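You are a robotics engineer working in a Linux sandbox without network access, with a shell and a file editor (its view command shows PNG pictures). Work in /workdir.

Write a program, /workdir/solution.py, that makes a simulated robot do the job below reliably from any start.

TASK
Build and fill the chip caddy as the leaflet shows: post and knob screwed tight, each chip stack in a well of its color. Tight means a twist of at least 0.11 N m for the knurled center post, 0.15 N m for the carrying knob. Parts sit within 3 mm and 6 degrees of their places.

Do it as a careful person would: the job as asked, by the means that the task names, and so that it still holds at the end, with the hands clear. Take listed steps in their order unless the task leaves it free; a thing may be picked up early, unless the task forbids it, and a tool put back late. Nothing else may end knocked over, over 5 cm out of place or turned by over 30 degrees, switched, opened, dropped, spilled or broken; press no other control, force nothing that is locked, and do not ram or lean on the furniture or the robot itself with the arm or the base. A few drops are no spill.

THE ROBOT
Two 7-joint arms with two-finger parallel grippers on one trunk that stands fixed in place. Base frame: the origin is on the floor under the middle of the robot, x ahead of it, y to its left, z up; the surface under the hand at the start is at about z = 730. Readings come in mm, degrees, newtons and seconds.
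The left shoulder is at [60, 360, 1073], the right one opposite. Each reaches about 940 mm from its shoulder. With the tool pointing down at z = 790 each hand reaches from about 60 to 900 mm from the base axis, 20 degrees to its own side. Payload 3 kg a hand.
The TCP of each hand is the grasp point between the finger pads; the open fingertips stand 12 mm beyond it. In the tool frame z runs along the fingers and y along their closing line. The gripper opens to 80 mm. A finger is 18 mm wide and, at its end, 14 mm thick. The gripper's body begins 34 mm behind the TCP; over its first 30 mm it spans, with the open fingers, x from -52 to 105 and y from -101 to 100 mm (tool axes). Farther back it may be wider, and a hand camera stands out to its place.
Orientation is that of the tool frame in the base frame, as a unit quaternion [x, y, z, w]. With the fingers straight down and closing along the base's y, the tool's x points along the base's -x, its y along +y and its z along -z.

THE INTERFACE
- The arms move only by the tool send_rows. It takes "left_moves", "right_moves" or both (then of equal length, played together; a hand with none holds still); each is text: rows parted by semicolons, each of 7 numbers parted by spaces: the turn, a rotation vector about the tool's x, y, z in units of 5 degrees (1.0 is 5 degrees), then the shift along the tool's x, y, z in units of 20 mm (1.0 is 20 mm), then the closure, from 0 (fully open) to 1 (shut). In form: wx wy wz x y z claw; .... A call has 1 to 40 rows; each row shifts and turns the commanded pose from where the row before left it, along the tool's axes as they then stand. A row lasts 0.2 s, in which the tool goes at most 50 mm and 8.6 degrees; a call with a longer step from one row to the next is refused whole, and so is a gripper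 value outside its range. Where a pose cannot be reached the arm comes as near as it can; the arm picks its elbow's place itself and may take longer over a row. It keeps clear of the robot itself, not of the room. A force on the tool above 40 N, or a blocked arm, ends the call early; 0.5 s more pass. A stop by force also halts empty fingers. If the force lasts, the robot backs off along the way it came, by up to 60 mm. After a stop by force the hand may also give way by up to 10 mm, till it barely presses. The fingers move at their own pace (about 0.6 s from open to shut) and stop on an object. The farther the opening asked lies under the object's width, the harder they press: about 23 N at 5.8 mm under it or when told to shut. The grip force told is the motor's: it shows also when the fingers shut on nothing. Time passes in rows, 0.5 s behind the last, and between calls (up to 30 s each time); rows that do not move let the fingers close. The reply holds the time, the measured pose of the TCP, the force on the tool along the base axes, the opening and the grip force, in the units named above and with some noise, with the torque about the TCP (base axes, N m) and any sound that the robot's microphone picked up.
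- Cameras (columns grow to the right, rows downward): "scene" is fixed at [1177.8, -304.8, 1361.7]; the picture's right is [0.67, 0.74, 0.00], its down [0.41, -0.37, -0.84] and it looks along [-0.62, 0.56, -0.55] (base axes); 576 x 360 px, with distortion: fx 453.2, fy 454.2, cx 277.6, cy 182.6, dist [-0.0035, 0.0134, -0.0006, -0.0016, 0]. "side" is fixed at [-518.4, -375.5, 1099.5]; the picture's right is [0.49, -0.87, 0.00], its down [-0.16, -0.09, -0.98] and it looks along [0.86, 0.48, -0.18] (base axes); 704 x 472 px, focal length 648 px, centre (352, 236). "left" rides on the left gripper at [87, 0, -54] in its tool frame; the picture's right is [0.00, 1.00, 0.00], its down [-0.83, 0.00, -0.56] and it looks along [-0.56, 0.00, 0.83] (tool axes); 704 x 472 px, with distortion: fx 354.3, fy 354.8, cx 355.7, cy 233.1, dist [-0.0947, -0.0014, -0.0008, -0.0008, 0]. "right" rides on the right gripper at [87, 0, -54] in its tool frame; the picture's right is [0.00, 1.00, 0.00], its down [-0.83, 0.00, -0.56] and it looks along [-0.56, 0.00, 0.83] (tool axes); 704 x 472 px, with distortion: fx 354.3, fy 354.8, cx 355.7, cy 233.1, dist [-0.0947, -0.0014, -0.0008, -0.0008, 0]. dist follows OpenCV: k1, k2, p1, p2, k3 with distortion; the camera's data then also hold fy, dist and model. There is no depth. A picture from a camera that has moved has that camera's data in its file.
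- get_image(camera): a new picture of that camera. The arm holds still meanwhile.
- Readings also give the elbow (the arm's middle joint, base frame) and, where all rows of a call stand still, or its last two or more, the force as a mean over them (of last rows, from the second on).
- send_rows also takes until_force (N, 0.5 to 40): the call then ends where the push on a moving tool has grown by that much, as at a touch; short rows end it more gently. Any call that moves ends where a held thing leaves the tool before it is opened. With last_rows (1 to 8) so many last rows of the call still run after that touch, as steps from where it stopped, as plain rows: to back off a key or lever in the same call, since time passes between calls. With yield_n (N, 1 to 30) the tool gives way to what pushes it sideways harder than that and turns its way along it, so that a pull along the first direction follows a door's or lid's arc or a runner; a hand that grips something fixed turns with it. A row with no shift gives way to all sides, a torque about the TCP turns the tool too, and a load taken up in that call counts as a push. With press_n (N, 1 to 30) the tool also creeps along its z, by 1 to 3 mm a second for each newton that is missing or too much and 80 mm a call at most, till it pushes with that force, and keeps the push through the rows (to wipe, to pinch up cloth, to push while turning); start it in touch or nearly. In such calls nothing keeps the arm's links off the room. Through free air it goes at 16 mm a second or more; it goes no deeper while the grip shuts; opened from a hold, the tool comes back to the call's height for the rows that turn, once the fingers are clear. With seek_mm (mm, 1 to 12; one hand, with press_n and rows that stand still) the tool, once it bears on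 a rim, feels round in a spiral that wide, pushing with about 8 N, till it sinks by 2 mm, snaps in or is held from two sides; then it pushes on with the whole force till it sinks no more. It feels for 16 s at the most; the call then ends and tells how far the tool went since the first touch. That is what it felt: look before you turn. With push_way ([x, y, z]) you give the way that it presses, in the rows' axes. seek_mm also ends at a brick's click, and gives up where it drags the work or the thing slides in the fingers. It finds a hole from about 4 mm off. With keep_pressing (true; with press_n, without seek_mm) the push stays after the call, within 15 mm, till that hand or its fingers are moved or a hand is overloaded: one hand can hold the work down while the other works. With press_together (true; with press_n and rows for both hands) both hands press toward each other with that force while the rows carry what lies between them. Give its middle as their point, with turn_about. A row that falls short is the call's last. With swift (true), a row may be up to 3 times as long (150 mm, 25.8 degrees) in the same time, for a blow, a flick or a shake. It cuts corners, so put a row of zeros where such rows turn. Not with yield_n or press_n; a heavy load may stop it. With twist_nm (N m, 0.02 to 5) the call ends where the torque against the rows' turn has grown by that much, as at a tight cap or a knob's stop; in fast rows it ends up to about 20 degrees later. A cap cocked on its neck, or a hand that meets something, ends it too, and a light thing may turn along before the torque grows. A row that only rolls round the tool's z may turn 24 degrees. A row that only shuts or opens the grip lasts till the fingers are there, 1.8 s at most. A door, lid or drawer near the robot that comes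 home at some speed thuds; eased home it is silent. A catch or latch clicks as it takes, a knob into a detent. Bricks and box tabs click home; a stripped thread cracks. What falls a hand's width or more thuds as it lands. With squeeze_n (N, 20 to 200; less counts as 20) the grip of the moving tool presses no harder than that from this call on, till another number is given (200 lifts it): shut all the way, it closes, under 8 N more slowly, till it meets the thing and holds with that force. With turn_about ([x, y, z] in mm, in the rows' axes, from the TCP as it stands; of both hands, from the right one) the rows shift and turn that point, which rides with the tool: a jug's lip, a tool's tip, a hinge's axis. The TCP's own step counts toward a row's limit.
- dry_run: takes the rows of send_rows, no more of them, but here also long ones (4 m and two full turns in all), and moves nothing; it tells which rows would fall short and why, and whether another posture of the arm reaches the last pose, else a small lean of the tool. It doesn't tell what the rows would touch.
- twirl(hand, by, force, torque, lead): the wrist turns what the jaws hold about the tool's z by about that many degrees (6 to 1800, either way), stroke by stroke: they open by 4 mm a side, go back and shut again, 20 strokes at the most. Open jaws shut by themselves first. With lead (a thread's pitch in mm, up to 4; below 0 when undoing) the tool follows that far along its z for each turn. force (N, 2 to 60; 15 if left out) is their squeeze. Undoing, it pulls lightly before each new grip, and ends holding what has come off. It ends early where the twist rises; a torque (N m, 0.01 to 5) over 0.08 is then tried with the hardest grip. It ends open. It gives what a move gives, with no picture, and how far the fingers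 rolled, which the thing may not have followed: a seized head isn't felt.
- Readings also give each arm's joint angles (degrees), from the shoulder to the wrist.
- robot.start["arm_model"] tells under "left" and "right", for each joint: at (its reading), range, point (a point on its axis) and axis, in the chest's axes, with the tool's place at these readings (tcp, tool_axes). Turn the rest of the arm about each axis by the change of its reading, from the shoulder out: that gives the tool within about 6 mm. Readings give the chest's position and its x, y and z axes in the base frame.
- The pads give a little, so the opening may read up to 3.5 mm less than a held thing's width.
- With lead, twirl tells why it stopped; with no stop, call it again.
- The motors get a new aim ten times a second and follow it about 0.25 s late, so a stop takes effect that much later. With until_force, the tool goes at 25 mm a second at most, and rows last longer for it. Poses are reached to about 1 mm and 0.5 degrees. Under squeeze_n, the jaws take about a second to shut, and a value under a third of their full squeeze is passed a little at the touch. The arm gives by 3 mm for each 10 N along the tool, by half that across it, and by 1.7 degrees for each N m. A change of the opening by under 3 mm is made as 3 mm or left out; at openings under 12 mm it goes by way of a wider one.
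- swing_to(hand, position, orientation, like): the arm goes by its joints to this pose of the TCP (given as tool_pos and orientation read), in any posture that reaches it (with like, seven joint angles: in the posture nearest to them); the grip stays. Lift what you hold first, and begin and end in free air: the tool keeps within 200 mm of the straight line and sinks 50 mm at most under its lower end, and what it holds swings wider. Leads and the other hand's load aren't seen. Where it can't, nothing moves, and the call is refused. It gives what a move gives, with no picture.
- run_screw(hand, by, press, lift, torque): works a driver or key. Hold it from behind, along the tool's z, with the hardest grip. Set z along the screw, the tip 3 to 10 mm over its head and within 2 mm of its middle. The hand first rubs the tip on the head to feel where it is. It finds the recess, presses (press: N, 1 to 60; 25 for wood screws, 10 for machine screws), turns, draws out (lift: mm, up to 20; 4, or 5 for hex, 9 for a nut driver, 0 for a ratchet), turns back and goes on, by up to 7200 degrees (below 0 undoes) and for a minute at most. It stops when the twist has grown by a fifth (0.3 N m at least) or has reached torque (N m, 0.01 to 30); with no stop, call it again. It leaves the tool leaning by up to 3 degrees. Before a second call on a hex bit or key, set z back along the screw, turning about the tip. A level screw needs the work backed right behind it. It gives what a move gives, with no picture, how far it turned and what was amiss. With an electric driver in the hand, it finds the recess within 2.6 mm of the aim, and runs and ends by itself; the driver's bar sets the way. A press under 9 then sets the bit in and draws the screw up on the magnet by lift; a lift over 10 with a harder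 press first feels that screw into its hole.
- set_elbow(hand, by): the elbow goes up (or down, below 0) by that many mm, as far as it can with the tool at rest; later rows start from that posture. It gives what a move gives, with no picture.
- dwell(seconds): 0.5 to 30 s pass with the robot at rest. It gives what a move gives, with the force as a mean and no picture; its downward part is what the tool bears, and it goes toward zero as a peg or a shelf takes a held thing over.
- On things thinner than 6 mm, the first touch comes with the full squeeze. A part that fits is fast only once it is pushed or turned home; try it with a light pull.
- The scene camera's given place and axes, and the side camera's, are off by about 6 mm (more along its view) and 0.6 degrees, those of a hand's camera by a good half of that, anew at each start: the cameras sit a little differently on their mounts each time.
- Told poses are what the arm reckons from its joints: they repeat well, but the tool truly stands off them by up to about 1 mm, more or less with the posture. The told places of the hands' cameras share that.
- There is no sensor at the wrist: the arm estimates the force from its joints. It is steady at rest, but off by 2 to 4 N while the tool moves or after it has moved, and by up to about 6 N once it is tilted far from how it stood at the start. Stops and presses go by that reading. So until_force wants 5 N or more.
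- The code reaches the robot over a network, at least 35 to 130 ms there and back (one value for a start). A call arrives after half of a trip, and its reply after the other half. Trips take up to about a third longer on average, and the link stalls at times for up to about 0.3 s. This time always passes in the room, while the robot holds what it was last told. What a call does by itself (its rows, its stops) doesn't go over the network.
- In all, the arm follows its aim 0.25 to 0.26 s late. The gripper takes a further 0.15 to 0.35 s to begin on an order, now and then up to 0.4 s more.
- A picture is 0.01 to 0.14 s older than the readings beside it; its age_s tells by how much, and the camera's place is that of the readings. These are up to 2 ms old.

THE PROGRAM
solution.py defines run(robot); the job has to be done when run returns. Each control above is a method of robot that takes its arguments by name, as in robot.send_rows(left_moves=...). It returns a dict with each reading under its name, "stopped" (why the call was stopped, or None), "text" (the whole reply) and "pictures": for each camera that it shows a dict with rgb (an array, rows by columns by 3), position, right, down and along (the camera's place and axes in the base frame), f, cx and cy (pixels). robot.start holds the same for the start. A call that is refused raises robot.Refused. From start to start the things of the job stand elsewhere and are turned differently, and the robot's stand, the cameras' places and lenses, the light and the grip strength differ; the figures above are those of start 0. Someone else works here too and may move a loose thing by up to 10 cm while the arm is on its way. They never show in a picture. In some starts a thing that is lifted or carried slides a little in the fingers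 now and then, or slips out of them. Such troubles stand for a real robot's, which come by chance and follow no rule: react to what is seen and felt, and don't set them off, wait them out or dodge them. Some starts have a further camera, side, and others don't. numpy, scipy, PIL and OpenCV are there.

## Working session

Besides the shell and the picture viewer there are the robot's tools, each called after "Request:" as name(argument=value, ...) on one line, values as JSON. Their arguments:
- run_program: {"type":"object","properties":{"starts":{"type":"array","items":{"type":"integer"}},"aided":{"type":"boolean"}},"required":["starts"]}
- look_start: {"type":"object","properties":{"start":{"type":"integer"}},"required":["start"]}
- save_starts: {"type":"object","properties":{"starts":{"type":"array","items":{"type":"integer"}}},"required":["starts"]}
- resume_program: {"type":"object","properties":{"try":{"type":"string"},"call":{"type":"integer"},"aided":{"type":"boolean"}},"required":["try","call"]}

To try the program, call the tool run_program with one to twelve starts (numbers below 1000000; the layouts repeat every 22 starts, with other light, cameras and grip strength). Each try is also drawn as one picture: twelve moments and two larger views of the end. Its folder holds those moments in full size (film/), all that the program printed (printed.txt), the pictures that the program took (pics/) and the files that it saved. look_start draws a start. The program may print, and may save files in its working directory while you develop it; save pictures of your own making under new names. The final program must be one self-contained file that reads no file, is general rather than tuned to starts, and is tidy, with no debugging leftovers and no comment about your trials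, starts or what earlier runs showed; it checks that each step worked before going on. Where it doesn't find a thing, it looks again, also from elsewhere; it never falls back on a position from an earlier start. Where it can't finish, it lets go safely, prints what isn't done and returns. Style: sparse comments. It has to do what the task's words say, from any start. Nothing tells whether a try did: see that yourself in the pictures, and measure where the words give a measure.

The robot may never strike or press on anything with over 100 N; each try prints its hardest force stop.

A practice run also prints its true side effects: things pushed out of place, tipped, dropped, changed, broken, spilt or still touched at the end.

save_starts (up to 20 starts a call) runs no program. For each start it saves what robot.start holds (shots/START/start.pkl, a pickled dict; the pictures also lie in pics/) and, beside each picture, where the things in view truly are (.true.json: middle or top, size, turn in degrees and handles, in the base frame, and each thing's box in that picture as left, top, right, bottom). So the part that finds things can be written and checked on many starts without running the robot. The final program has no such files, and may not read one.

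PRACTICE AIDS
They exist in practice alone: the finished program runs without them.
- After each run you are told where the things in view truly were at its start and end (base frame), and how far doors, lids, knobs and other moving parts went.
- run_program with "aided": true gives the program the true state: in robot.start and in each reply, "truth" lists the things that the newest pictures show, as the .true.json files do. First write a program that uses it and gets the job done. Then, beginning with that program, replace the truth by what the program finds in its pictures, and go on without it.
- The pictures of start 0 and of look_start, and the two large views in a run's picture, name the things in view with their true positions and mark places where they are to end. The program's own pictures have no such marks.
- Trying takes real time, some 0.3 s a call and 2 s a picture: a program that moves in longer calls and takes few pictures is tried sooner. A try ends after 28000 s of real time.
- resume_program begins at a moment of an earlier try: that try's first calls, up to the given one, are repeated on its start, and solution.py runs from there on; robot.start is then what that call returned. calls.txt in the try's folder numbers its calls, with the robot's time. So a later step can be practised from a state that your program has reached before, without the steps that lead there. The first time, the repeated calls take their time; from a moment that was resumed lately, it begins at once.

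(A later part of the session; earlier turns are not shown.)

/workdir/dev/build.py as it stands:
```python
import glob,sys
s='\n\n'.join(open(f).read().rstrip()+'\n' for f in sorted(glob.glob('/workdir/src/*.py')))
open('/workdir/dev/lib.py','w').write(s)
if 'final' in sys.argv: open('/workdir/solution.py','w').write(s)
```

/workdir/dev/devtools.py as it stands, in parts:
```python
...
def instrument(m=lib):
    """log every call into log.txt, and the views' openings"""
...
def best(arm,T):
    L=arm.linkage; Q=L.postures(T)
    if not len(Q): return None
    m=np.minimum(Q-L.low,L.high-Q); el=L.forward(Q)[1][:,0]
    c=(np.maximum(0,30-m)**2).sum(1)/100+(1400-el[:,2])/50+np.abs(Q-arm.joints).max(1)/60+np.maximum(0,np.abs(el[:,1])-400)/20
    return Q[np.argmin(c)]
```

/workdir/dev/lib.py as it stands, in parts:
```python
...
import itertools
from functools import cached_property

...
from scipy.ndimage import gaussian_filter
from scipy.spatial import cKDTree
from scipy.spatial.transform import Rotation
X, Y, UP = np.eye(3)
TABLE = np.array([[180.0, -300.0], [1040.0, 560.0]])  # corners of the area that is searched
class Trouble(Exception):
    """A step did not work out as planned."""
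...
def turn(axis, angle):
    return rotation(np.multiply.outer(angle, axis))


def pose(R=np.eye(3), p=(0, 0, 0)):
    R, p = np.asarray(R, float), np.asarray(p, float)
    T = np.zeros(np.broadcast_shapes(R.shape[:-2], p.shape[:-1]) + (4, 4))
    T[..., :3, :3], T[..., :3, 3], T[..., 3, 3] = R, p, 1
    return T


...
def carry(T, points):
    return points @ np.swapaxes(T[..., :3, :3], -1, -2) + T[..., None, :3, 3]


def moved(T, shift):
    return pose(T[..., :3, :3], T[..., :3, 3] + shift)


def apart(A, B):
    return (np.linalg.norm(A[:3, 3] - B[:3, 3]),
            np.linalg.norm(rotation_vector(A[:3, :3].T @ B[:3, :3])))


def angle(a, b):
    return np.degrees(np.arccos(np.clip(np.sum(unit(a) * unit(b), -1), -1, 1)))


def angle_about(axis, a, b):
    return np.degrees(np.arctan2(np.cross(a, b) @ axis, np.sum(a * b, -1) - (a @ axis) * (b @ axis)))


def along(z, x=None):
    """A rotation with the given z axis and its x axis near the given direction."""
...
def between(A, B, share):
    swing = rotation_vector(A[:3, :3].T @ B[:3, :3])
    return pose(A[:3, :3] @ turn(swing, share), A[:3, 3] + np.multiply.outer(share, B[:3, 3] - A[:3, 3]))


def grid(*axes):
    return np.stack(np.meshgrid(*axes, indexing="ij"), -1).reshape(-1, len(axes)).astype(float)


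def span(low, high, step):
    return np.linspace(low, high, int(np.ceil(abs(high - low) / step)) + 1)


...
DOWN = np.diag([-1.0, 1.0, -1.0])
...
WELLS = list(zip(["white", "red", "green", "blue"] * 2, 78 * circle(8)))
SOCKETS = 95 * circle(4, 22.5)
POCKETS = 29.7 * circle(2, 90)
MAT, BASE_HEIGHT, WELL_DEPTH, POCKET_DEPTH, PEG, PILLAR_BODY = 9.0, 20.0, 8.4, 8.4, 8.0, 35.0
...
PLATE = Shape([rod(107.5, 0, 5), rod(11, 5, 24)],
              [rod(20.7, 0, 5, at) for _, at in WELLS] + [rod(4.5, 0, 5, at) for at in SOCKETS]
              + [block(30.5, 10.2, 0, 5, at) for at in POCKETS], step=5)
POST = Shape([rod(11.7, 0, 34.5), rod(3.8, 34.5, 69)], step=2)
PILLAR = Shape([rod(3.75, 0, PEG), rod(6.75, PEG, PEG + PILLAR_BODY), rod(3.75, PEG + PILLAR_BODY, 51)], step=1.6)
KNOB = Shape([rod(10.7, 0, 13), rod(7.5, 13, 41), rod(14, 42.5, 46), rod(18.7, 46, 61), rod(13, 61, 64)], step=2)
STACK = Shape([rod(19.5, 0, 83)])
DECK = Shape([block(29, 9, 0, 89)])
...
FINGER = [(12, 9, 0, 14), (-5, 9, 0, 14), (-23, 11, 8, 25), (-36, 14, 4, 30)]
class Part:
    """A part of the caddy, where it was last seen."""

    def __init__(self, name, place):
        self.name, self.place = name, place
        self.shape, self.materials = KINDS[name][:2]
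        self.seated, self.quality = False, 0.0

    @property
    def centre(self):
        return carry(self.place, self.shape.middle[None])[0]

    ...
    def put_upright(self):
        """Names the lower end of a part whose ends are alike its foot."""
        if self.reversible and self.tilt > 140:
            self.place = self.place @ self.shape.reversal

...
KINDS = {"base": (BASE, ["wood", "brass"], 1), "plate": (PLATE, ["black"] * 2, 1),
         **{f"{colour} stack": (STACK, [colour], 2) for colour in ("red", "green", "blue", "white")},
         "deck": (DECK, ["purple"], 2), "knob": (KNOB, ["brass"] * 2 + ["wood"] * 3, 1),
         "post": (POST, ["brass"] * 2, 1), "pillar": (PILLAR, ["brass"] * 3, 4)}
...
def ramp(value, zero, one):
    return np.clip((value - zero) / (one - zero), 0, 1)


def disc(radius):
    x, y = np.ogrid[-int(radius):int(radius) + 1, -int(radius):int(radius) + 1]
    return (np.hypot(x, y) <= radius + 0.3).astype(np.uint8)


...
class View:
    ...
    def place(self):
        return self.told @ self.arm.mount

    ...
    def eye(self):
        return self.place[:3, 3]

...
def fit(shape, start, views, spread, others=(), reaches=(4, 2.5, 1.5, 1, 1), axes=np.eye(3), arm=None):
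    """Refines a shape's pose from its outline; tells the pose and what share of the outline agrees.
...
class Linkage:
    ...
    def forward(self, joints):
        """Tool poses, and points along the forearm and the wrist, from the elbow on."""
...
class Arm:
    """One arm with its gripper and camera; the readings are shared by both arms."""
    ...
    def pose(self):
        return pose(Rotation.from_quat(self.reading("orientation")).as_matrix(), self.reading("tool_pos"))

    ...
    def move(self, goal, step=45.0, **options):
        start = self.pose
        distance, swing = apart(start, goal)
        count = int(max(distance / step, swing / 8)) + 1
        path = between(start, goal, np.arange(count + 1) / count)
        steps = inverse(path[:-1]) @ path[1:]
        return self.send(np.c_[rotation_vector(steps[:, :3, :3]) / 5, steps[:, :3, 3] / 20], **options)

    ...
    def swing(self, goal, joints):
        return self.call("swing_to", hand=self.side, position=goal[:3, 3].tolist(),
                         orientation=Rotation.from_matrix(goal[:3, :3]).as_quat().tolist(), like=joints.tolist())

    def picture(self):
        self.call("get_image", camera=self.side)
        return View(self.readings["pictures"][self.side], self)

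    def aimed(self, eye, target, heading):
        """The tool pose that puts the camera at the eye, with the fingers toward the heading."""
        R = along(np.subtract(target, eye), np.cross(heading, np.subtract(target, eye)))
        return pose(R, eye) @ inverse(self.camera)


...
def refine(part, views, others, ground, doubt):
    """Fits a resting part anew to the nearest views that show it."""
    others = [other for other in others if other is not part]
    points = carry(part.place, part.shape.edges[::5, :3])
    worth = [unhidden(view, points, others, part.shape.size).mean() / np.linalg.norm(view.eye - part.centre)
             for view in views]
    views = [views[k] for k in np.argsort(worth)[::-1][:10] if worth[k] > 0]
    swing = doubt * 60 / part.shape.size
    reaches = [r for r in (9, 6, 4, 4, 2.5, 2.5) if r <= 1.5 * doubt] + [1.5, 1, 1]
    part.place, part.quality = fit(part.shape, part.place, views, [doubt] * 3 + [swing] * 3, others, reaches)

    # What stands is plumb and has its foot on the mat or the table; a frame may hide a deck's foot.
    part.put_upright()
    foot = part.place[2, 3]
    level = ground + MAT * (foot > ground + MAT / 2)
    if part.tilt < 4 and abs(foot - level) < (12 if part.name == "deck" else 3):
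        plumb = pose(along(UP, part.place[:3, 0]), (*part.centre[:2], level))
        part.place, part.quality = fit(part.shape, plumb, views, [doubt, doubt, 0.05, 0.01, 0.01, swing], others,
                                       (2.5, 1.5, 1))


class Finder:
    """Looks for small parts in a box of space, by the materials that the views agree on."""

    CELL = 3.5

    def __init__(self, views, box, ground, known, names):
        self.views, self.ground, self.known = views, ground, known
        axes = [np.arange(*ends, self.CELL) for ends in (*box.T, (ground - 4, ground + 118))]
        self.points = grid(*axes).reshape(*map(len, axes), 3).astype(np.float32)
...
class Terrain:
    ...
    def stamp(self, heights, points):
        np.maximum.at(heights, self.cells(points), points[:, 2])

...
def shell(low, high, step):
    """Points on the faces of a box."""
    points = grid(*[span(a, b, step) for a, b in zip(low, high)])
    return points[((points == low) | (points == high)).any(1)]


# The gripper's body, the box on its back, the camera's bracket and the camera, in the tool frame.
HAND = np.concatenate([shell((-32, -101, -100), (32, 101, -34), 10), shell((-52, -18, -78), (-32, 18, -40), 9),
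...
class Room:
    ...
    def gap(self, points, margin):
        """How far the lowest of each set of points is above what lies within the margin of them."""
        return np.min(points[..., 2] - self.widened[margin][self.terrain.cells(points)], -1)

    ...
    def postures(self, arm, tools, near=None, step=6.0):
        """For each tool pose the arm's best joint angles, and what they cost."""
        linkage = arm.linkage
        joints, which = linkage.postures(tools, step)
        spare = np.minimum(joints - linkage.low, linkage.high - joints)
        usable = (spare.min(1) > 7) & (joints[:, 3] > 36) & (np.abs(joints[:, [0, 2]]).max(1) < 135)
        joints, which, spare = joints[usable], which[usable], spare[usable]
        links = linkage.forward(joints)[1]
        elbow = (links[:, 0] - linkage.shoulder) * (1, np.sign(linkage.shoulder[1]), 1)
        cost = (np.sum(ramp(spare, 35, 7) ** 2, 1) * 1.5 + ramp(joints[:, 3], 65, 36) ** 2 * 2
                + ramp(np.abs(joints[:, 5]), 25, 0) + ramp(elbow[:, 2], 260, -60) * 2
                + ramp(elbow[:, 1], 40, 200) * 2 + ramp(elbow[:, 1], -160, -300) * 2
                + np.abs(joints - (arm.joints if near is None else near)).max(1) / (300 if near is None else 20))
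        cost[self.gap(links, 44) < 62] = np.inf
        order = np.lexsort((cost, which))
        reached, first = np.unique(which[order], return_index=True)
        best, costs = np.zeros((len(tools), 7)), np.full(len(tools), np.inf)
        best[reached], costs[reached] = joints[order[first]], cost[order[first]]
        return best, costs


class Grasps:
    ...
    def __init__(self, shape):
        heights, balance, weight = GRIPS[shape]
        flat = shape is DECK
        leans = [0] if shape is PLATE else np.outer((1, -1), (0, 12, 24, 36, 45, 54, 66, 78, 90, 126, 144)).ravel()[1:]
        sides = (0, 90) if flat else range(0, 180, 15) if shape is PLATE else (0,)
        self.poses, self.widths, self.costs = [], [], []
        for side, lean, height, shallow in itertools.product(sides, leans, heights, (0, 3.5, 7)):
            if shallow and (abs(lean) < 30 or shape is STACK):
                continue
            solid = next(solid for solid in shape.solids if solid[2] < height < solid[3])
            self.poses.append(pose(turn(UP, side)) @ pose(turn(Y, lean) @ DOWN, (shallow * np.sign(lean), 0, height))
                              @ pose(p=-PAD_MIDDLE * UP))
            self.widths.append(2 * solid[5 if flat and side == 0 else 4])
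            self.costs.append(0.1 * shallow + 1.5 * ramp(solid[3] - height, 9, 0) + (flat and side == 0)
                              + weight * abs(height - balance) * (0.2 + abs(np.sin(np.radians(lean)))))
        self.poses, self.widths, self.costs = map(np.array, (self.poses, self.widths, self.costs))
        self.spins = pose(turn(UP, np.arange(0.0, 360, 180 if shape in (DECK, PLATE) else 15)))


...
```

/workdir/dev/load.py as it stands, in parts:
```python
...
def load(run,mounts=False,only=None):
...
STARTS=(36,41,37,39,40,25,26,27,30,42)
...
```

View /workdir/v/m.png

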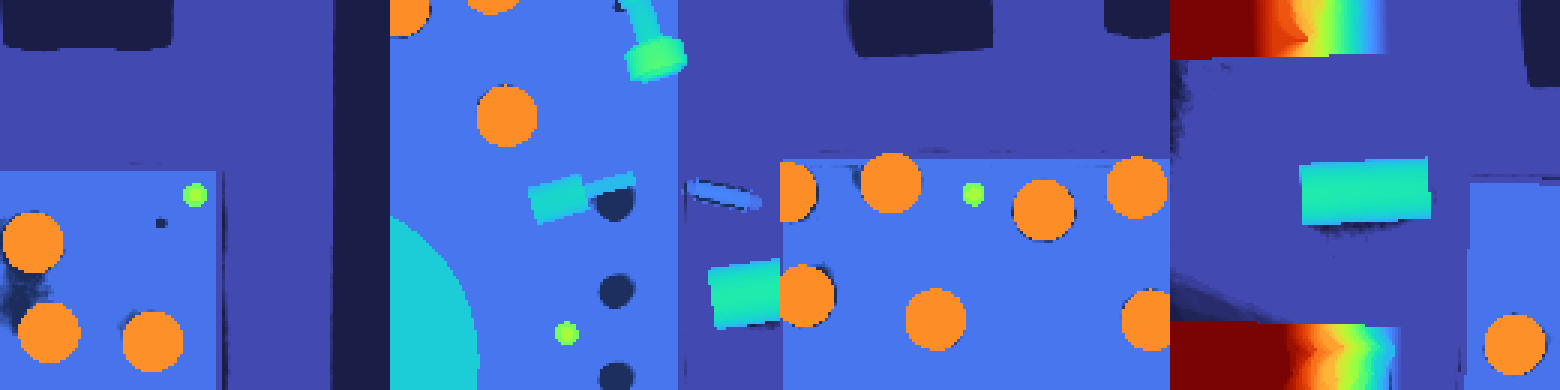

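```bash
cd /workdir && cat > src/60_plan.py <<'E'
# ---------------------------------------------------------------- room for the hand

def shell(low, high, step):
    """Points on the faces of a box."""
    points = grid(*[span(a, b, step) for a, b in zip(low, high)])
    return points[((points == low) | (points == high)).any(1)]


# The gripper's body, the box on its back, the camera's bracket and the camera, in the tool frame.
HAND = np.concatenate([shell((-32, -101, -100), (32, 101, -34), 10), shell((-52, -18, -78), (-32, 18, -40), 9),
                       shell((32, -16, -78), (84, 16, -56), 9),
                       carry(pose(turn(Y, -34), (86, 0, -60)), shell((-13, -17, -13), (13, 17, 13), 8))])
HAND = HAND[(HAND[:, 2] > -80) | (np.abs(HAND[:, 0]) == 32)]


@lru_cache
def finger_points(opening):
    sections = np.array(FINGER[::-1], float)
    points = []
    for z in span(*sections[[0, -1], 0], 4):
        half, inner, outer = (np.interp(z, sections[:, 0], column) for column in sections.T[1:])
        ring = grid(span(-half, half, 4.5), span(inner, outer, 4.7) + opening / 2, [z])
        points.append(ring[(np.abs(ring[:, 0]) == half) | np.isin(ring[:, 1], ring[[0, -1], 1]) | (z == FINGER[0][0])])
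    return np.concatenate([np.concatenate(points) * (1, side, 1) for side in (1, -1)])


class Room:
    """The terrain with parts on it. Hands and parts come and go straight up and down."""

    def __init__(self, terrain, parts):
        self.terrain = terrain
        heights = terrain.fixed.copy()
        for part in parts:
            terrain.stamp(heights, part.body)
        self.widened = {margin: cv2.dilate(heights, disc(margin / terrain.CELL)) for margin in (2, 6, 10, 16)}
        self.widened[44] = cv2.dilate(heights, np.ones((45, 45)))

    def gap(self, points, margin):
        """How far the lowest of each set of points is above what lies within the margin of them."""
        return np.min(points[..., 2] - self.widened[margin][self.terrain.cells(points)], -1)

    def crowding(self, tools, opening, own):
        """The cost of how little room the hand has at each pose, beside a part of the given heights."""
        terrain, fingers = self.terrain, finger_points(opening)
        points = carry(tools.astype(np.float32), np.concatenate([fingers, HAND]).astype(np.float32))
        cells, z = np.ravel_multi_index(terrain.cells(points), terrain.SIZE), points[..., 2]
        finger, hand = ({margin: np.min(z[:, which] - self.widened[margin].take(cells[:, which]), 1) for margin in margins}
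                        for which, margins in ((np.s_[:len(fingers)], (2, 6, 10)), (np.s_[len(fingers):], (6, 10, 16))))
        cost = (2 * (finger[6] < 1) + 0.6 * (finger[10] < 1) + 1.5 * (hand[10] < 8) + 0.4 * (hand[16] < 14)
                + 4 * np.max(terrain.litter.take(cells) * (z < terrain.level.take(cells) + 13), 1))
        return np.where((finger[2] < 1) | (hand[6] < 4) | (np.min(z - own.take(cells), 1) < 1.5), np.inf, cost)

    def postures(self, arm, tools, near=None, step=4.0):
        """For each tool pose the arm's best joint angles, and what they cost."""
        linkage = arm.linkage
        joints, which = linkage.postures(tools, step)
        spare = np.minimum(joints - linkage.low, linkage.high - joints)
        usable = (spare.min(1) > 7) & (joints[:, 3] > 38) & (np.abs(joints[:, [0, 2]]).max(1) < 135)
        joints, which, spare = joints[usable], which[usable], spare[usable]
        links = linkage.forward(joints)[1]
        elbow = (links[:, 0] - linkage.shoulder) * (1, np.sign(linkage.shoulder[1]), 1)
        cost = (np.sum(ramp(spare, 35, 7) ** 2, 1) * 1.5 + ramp(joints[:, 3], 68, 38) ** 2 * 2.5
                + ramp(np.abs(joints[:, 5]), 25, 0) + ramp(elbow[:, 2], 260, -60) * 2
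                + ramp(elbow[:, 1], 40, 200) * 2 + ramp(elbow[:, 1], -160, -300) * 2
                + np.abs(joints - (arm.joints if near is None else near)).max(1) / (300 if near is None else 20))
        cost[self.gap(links, 44) < 62] = np.inf
        order = np.lexsort((cost, which))
        reached, first = np.unique(which[order], return_index=True)
        best, costs = np.zeros((len(tools), 7)), np.full(len(tools), np.inf)
        best[reached], costs[reached] = joints[order[first]], cost[order[first]]
        return best, costs
E
cat > src/65_moves.py <<'E'
# ---------------------------------------------------------------- planning

PAD_MIDDLE = 3.5
GAPE, RELEASE = 10, 6  # how much wider than a part the fingers are before they take it, and after they let go

# Heights at which the middle of the pads may hold a part, the height of its balance point, and a cost per mm between.
GRIPS = {STACK: ((42, 54, 64, 70, 76), 41.5, 0.03), DECK: ((45, 58, 68, 75, 82), 44.5, 0.015),
         PILLAR: ((25, 31, 37), 25.5, 0), POST: ((18, 26, 34), 20, 0), KNOB: ((53.5,), 35, 0), PLATE: ((16.5,), 3, 0)}


@lru_cache
def grasps(shape, fine):
    """Ways to hold a shape: the tool's poses in its frame, the widths held, and their costs."""
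    heights, balance, weight = GRIPS[shape]
    flat = shape is DECK
    leans = (10, 20, 30, 38, 45, 51, 55, 58, 61, 70, 80, 90, 100, 115, 135) if fine else (15, 30, 45, 58)
    leans = [0] if shape is PLATE else [0, *leans, *np.negative(leans)]
    sides = (0, 90) if flat else range(0, 180, 15) if shape is PLATE else (0,)
    poses, widths, costs = [], [], []
    for side, lean, height, shallow in itertools.product(sides, leans, heights, (0, 3, 5.5)):
        if shallow and (abs(lean) < 40 or shape is STACK and not fine):
            continue
        solid = next(solid for solid in shape.solids if solid[2] < height < solid[3])
        poses.append(pose(turn(UP, side)) @ pose(turn(Y, lean) @ DOWN, (shallow * np.sign(lean), 0, height))
                     @ pose(p=-PAD_MIDDLE * UP))
        widths.append(2 * solid[5 if flat and side == 0 else 4])
        costs.append(0.03 * shallow ** 2 + 1.5 * ramp(solid[3] - height, 9, 0) + (flat and side == 0)
                     + weight * abs(height - balance) * (0.2 + abs(np.sin(np.radians(lean)))))
    return np.array(poses), np.array(widths), np.array(costs)


class Access:
    """For each grasp of a part at a place, the best tool pose and posture of each arm, and their cost."""

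    def __init__(self, part, room, arms, picking, fine, whim=None):
        self.part, self.grasps = part, grasps(part.shape, fine)
        poses, widths, _ = self.grasps
        frame, spins = part.place, np.arange(0.0, 360, 180 if part.shape in (DECK, PLATE) else 7.5 if fine else 15)
        if len(spins) > 2 and part.tilt > 2:
            frame = pose(along(frame[:3, 2], UP), frame[:3, 3])
        frames = frame @ pose(turn(UP, spins))
        if picking and part.reversible:
            frames = np.concatenate([frames, frames @ part.shape.reversal])
        tools = frames[None] @ poses[:, None]
        tilt = angle(tools[..., :3, 2], -UP)
        roll = np.abs(angle(tools[..., :3, 1], UP) - 90)
        cost = np.where((tilt < 62) & (roll < 24), (0.5 if picking else 1) * (tilt / 45) ** 2 + roll / 8, np.inf)
        if whim:
            cost += whim(cost.shape)
        own = np.zeros(room.terrain.SIZE, np.float32)
        if picking:
            room.terrain.stamp(own, part.body)
        for width in np.unique(widths):
            chosen = np.argwhere(np.isfinite(cost) & (widths == width)[:, None])
            for some in np.array_split(chosen, len(chosen) // 300 + 1):
                cost[tuple(some.T)] += room.crowding(tools[tuple(some.T)], width + (GAPE if picking else RELEASE), own)

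        # Poses that differ by only a few mm share one look at the arm's posture.
        chosen = np.isfinite(cost)
        keys = np.c_[tools[chosen][:, :3, :2].reshape(-1, 6) * 50, tools[chosen][:, :3, 3] / 12].round()
        _, first, alike = np.unique(keys, axis=0, return_index=True, return_inverse=True)
        self.ways = {}
        for arm in arms:
            joints, total = np.zeros(cost.shape + (7,)), cost.copy()
            found, strain = room.postures(arm, tools[chosen][first], step=10)
            joints[chosen] = found[alike]
            total[chosen] += strain[alike] + 0.35 * (arm.side == "right")
            best = np.arange(len(cost)), total.argmin(1)
            self.ways[arm] = total[best], tools[best], joints[best], frames[best[1]]
        self.cost = min(way[0].min() for way in self.ways.values())


class Transfer:
    """The best way to take a part from one place and put it at another with one arm."""

    def __init__(self, source, target):
        self.part, self.target, self.cost = source.part, target.part, np.inf
        poses, widths, costs = source.grasps
        for arm, (picking, picks, pick_joints, frames) in source.ways.items():
            putting, puts, put_joints, _ = target.ways[arm]
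            total = picking + putting + costs
            k = total.argmin()
            if total[k] < self.cost:
                self.cost, self.arm, self.width, self.grasp = total[k], arm, widths[k], poses[k]
                self.pick, self.pick_joints, self.put, self.put_joints = picks[k], pick_joints[k], puts[k], put_joints[k]


def cheapest(transfers):
    return min(transfers, key=lambda transfer: transfer.cost, default=None)


class Planner:
    """Chooses the next move: a part to its seat, or to a spot where it is easier to take, or out of the way."""

    EASY, DETOUR, HARD = 7.0, 3.0, 17.0

    def __init__(self, terrain, parts, arms, setbacks):
        self.terrain, self.parts, self.arms = terrain, parts, arms
        self.room = lru_cache(4)(lambda *gone: Room(terrain, [part for part in parts if part not in gone]))
        random = np.random.default_rng(setbacks)
        self.whim = (lambda shape: random.random(shape) * min(setbacks, 4)) if setbacks else None

    def source(self, part, fine, *gone):
        return Access(part, self.room(part, *gone), self.arms, True, fine, self.whim)

    def target(self, seat, fine, *gone):
        return Access(seat, self.room(*gone), self.arms, False, fine, self.whim)

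    def spots(self, part, count, spared=None):
        """Points of bare ground within easy reach, with as much space around them as there is."""
        terrain = self.terrain
        points = grid(*(np.arange(*ends, 12.0) for ends in TABLE.T), [0])
        points[:, 2] = terrain.level[terrain.cells(points)]
        tall = cv2.distanceTransform((terrain.fixed < terrain.level + 40).astype(np.uint8), cv2.DIST_L2, 5)
        space = tall[terrain.cells(points)] * terrain.CELL - 30
        for other in self.parts:
            if other is not part:
                radius = np.hypot(*(other.body - other.centre)[:, :2].T).max() + (90 if other is spared else 0)
                space = np.minimum(space, np.hypot(*(points - other.centre)[:, :2].T) - radius)
        reach = np.min([np.hypot(*(points - arm.linkage.shoulder)[:, :2].T) + 60 * (arm.side == "right")
                        for arm in self.arms], 0)
        bare = terrain.room[terrain.cells(points)] - part.shape.radius
        merit = np.minimum(space, 100) + np.minimum(bare, 35) - np.abs(reach - 520) / 8
        merit[(bare < 8) | (space < part.shape.radius + 25)] = -np.inf
        while count and np.isfinite(merit.max()):
            spot = points[merit.argmax()]
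            merit[np.linalg.norm(points - spot, axis=1) < 70] = -np.inf
            count -= 1
            yield spot

    def rests(self, part, lying, count, spared=None):
        """The part as it would stand, or lie, at a few free spots."""
        headings = range(0, 180 if part.reversible else 360, 45) if lying or part.shape is DECK else (0,)
        for spot, heading in itertools.product(self.spots(part, count, spared), headings):
            rest = Part(part.name, pose(turn(UP, heading) @ turn(X, 90 * lying)))
            rest.place = moved(rest.place, spot - (*rest.centre[:2], rest.lowest))
            yield rest

    def aside(self, source, fine, spared=None):
        """The cheapest transfer of a part to any free spot."""
        part = source.part
        for lying in (False, True):
            best = cheapest(Transfer(source, self.target(rest, fine, part))
                            for rest in self.rests(part, lying, 2 if lying else 4, spared))
            if best and np.isfinite(best.cost):
                return best
        return None

    def detour(self, source, targets, fine):
        """The first half of the cheapest way to a seat by way of a free spot, and the cost of both halves."""
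        part, best, least = source.part, None, np.inf
        for lying in (False, True)[:1 + fine]:
            for rest in self.rests(part, lying, 2 if lying else 3):
                first = Transfer(source, self.target(rest, fine, part))
                if first.cost + self.DETOUR < least:
                    again = self.source(rest, fine, part)
                    cost = first.cost + min(Transfer(again, target).cost for target in targets) + self.DETOUR
                    cost += 2 * (rest.shape is PILLAR and not lying)
                    if cost < least:
                        best, least = first, cost
            if least < self.HARD:
                break
        return best, least

    def clearing(self, part, depth=2):
        """A transfer that takes one of the part's neighbours out of the hand's way."""
        near = sorted((other for other in self.parts if other is not part and other.shape.size < 100
                       and other.seat is None and np.linalg.norm(other.centre - part.centre) < 190),
                      key=lambda other: -np.linalg.norm(other.centre - part.centre))
        limit = self.source(part, True, *near).cost + 3
        for other in near if np.isfinite(limit) else ():
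            rest = [gone for gone in near if gone is not other]
            if self.source(part, True, *rest).cost < limit:
                near = rest
        if not np.isfinite(limit):
            return None
        for fine in (False, True):
            best = cheapest(filter(None, (self.aside(self.source(other, fine), fine, part) for other in near)))
            if best:
                return best
        return cheapest(filter(None, (self.clearing(other, depth - 1) for other in near if depth)))

    def next_move(self, parts, seats):
        """The next transfer toward filling the seats with the parts."""
        best, least = None, np.inf
        for fine in (False, True):
            sources = [self.source(part, fine) for part in parts]
            targets = [self.target(seat, fine) for seat in seats]
            table = [[Transfer(source, target) if source.part.name == target.part.name else None
                      for target in targets] for source in sources]
            pairs = linear_sum_assignment([[min(t.cost, 20) if t else 99 for t in row] for row in table])
            direct = cheapest(filter(None, (table[i][j] for i, j in zip(*pairs))))
            if direct.cost < least:
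                best, least = direct, direct.cost
            if least < self.EASY:
                break
            for source in sorted(sources, key=lambda source: source.cost)[:1]:
                if source.cost + self.DETOUR + 2 < least:
                    first, cost = self.detour(source, [t for t in targets if t.part.name == source.part.name], fine)
                    if cost < least:
                        best, least = first, cost
            if least < 2 * self.EASY and best is not direct:
                break
        if least > self.HARD:
            best = cheapest(filter(None, map(self.clearing, parts))) or best
        if best is None:
            raise Trouble(f"there is no way to bring the {parts[0].name} to its place")
        return best
E
python3 - <<'E'
import re
p='/workdir/src/00_head.py'; s=open(p).read()
s=s.replace("from functools import cached_property","from functools import cached_property, lru_cache").replace("from scipy.spatial import cKDTree","from scipy.optimize import linear_sum_assignment\nfrom scipy.spatial import cKDTree")
open(p,'w').write(s)
p='/workdir/src/10_shapes.py'; s=open(p).read()
s=s.replace('''    def __init__(self, name, place):
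        self.name, self.place = name, place
        self.shape, self.materials = KINDS[name][:2]
        self.seated, self.quality = False, 0.0
''','''    def __init__(self, name, place, seat=None):
        self.name, self.place, self.seat = name, place, seat
        self.shape, self.materials = KINDS[name][:2]
        self.quality = 0.0
''')
open(p,'w').write(s)
E
python3 dev/build.py
cat > dev/t_plan.py <<'E'
from load import *
from lib import *
import time
def arms_of(s):
    st=pickle.load(open('/workdir/shots/%d/start.pkl'%(s%22),'rb')); return [Arm(None,x,st) for x in('left','right')]
def desc(t):
    g=t.grasp; return '%s c%.1f lean%.0f h%.0f tilts %.0f/%.0f'%(t.arm.side[0],t.cost,angle_about(Y,-UP,g[:3,2]) if abs(g[1,2])<.01 else angle(-UP,g[:3,2]),(g@[0,0,3.5,1])[2],angle(t.pick[:3,2],-UP),angle(t.put[:3,2],-UP))
def world(s):
    parts=[Part(*p) for p in pickle.load(open('/workdir/dev/found%d.pkl'%s,'rb'))]
    return parts,pickle.load(open('/workdir/dev/ter%d.pkl'%s,'rb')),arms_of(s)
if __name__=='__main__':
  for s in [int(a) for a in sys.argv[1:]] or STARTS:
    parts,ter,arms=world(s); T=parts[0].place; parts[0].seat=np.eye(4); print('==',s)
    st=lambda *k:[(c+' stack',pose(p=a-8.4*UP)) for c,a in WELLS if c in k]
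    steps=[[('post',pose(p=(0,0,5)))],[('pillar',pose(p=a-8*UP)) for a in SOCKETS],[('plate',pose(p=35*UP))],[('deck',pose(p=a-8.4*UP)) for a in POCKETS],st('red','white'),st('blue','green'),[('knob',pose(p=63*UP))]]
    t=time.time(); line=''
    for step in steps:
        seats=[Part(n,T@l,l) for n,l in step]; n=0
        while seats and n<12:
            n+=1; t0=time.time()
            cand=[p for p in parts if p.seat is None and any(p.name==x.name for x in seats)]
            try: x=Planner(ter,parts,arms,0).next_move(cand,seats)
            except Trouble as e:
                print('   FAIL',e,[p.centre.round() for p in cand]); parts=[p for p in parts if p not in cand]; break
            if x.cost>6 or x.target.seat is None: print('  ',x.part.name,x.part.centre.round(),'t%.0f'%x.part.tilt,desc(x),'->','seat' if x.target.seat is not None else '%s t%.0f'%(x.target.centre.round(),x.target.tilt),'%.0fs'%(time.time()-t0))
            else: line+=' %s:%.1f%s'%(x.part.name[:3],x.cost,x.arm.side[0])
            x.part.place=x.target.place; x.part.seat=x.target.seat
            if x.target in seats: seats.remove(x.target)
    print('  ',line,'%.0fs'%(time.time()-t),flush=True)
E
cd dev; (timeout 550 python3 t_plan.py 36 37 > /tmp/a.txt 2>&1 &) ; timeout 550 python3 t_plan.py 41 > /tmp/b.txt 2>&1; cat /tmp/b.txt; sleep 45; cat /tmp/a.txt
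```

```text
== 41
   white stack [752.  77. 781.] t0 l c1.4 lean0 h64 tilts 0/0 -> [288. -84. 772.] t0 3s
   post [701.  26. 751.] t89 r c8.1 lean58 h26 tilts 31/58 -> seat 4s
   white stack [843. 251. 781.] t0 l c2.3 lean15 h70 tilts 15/15 -> [528.  60. 781.] t0 10s
   red stack [825. 149. 781.] t0 l c2.5 lean-15 h54 tilts 15/15 -> [420. -84. 772.] t0 8s
   FAIL there is no way to bring the pillar to its place [array([699., -67., 736.])]
   deck [319. 348. 745.] t86 r c10.3 lean45 h68 tilts 42/45 -> seat 2s
   blue stack [ 636. -102.  750.] t90 l c4.7 lean-58 h70 tilts 32/58 -> [384.  24. 781.] t0 2s
    pil:0.8l pil:0.9l pil:4.4l pla:1.5l dec:2.4l whi:0.4l red:0.7l whi:0.8l red:1.2l gre:1.6l blu:2.0l gre:5.3l blu:3.3l kno:4.5l 40s
== 36
   pillar [583. -44. 756.] t0 l c1.3 lean0 h31 tilts 0/0 -> [516.  72. 765.] t0 8s
   post [635. -39. 751.] t90 r c4.3 lean115 h26 tilts 25/25 -> [432. -84. 742.] t90 6s
   post [432. -84. 742.] t90 l c7.4 lean61 h34 tilts 29/61 -> seat 4s
   green stack [745.   7. 781.] t0 l c1.9 lean0 h70 tilts 0/0 -> [528.  60. 781.] t0 6s
   pillar [843. -21. 765.] t0 l c9.1 lean30 h31 tilts 30/30 -> seat 4s
   white stack [915. 223. 762.] t71 l c3.9 lean-80 h54 tilts 29/10 -> [336.  24. 759.] t90 12s
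   white stack [336.  24. 759.] t90 l c3.2 lean-45 h54 tilts 45/45 -> [336.  24. 781.] t0 2s
   blue stack [809. 361. 773.] t45 l c9.5 lean-58 h76 tilts 13/58 -> [360.  24. 781.] t0 1s
   knob [522. -44. 749.] t91 r c6.7 lean61 h54 tilts 30/61 -> seat 0s
    pil:0.7l pil:1.1l pil:1.2l pla:1.6l dec:2.4l dec:2.5l whi:1.5l red:2.5l red:2.8l whi:0.9l gre:1.0l gre:1.9l blu:1.9l blu:1.4l 51s
== 37
   post [563.  22. 750.] t89 l c11.7 lean61 h34 tilts 28/61 -> seat 5s
   FAIL there is no way to bring the pillar to its place [array([536., -64., 736.])]
   deck [279. 385. 738.] t89 l c10.0 lean58 h82 tilts 31/58 -> [444.  36. 784.] t0 1s
   green stack [ 691. -107.  749.] t90 r c6.8 lean-58 h70 tilts 32/58 -> seat 0s
   blue stack [857. 383. 749.] t89 l c10.4 lean-61 h70 tilts 31/61 -> [384.  24. 781.] t0 12s
    pil:1.2l pil:3.1r pil:6.0r pla:1.6l dec:2.4l dec:0.6l red:1.4l whi:1.8l red:2.3l whi:2.6l blu:1.4l gre:4.2l blu:1.8l kno:4.0l 29s
```

```bash
cd /workdir && python3 - <<'E'
p='/workdir/src/65_moves.py'; s=open(p).read()
s=s.replace("heights, (0, 3, 5.5)):","heights, (0, 3.5, 7)):").replace("0.03 * shallow ** 2","0.02 * shallow ** 2")
open(p,'w').write(s)
p='/workdir/src/50_find.py'; s=open(p).read()
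old=s[s.index("    # What stands is plumb"):s.index("class Finder")]
new='''    # What stands is plumb and has its foot on the mat or the table; a frame may hide a deck's foot.
    part.put_upright()
    level = ground + MAT * (part.lowest > ground + MAT / 2)
    if part.tilt < 4 and abs(part.place[2, 3] - level) < (12 if part.name == "deck" else 3):
        plumb = pose(along(UP, part.place[:3, 0]), (*part.centre[:2], level))
        part.place, part.quality = fit(part.shape, plumb, views, [doubt, doubt, 0.05, 0.01, 0.01, swing], others,
                                       (2.5, 1.5, 1))
    elif -2.5 < part.lowest - level < 0:
        part.place = moved(part.place, (level - part.lowest) * UP)


'''
s=s.replace(old,new); open(p,'w').write(s)
E
python3 dev/build.py
cat > solution.py <<'E'
import sys; sys.path.insert(0,'/workdir/dev')
from lib import *
import devtools as D, json
def run(robot):
    D.instrument()
    rd=dict(robot.start); L=Arm(robot,'left',rd); R=Arm(robot,'right',rd)
    b=np.array([t for t in robot.start['truth'] if t['name']=='caddy base'][0]['centre'],float)
    def go(a,T):
        d,s=apart(a.pose,T)
        if s<10: a.move(T)
        else:
            q=D.best(a,T)
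            if q is None: print('no ik',T[:3,3]); return False
            a.swing(T,q)
        return True
    go(R,pose(DOWN,(380,-450,1080)))
    def shot(a,eye,tgt,head=X):
        if go(a,a.aimed(np.array(eye,float),np.array(tgt,float),np.array(head,float))): a.picture()
    for x,ys in ((310,(330,200,70)),(480,(-20,100,220,340)),(640,(330,210,90))):
        for y in ys: shot(L,(x,y,1140),(x+110,y,740))
    for y in (130,240,350): shot(L,(880,y,1130),(820,y,740),-X)
    for e,h in (((0,20,280),-Y),((0,0,280),X),((-150,0,230),X),((-40,-150,230),Y+X*.3)):
        shot(L,b+e,b,h)
    go(L,pose(DOWN,(300,360,1150)))
    for e,h in (((-80,-80,260),X),((-150,-60,230),X),((-40,-170,230),Y+X*.3)):
        shot(R,b+e,b,h)
    for x,y in ((500,-130),(660,-130)): shot(R,(x,y,1080),(x+110,y+80,740))
    for y in (-130,-20): shot(R,(870,y,1080),(810,y+60,740),-X)
E
python3 - <<'E'
p='/workdir/dev/devtools.py'; s=open(p).read()
s=s.replace("Q=L.postures(T)","Q=L.postures(T[None])[0]")
open(p,'w').write(s)
E
python3 -c "
used=[36,41,37,39,40,25,26,27,30,42]; print(sorted(set(range(22))-{u%22 for u in used}))"
```

```text
[0, 1, 2, 6, 7, 9, 10, 11, 12, 13, 16, 21]
```

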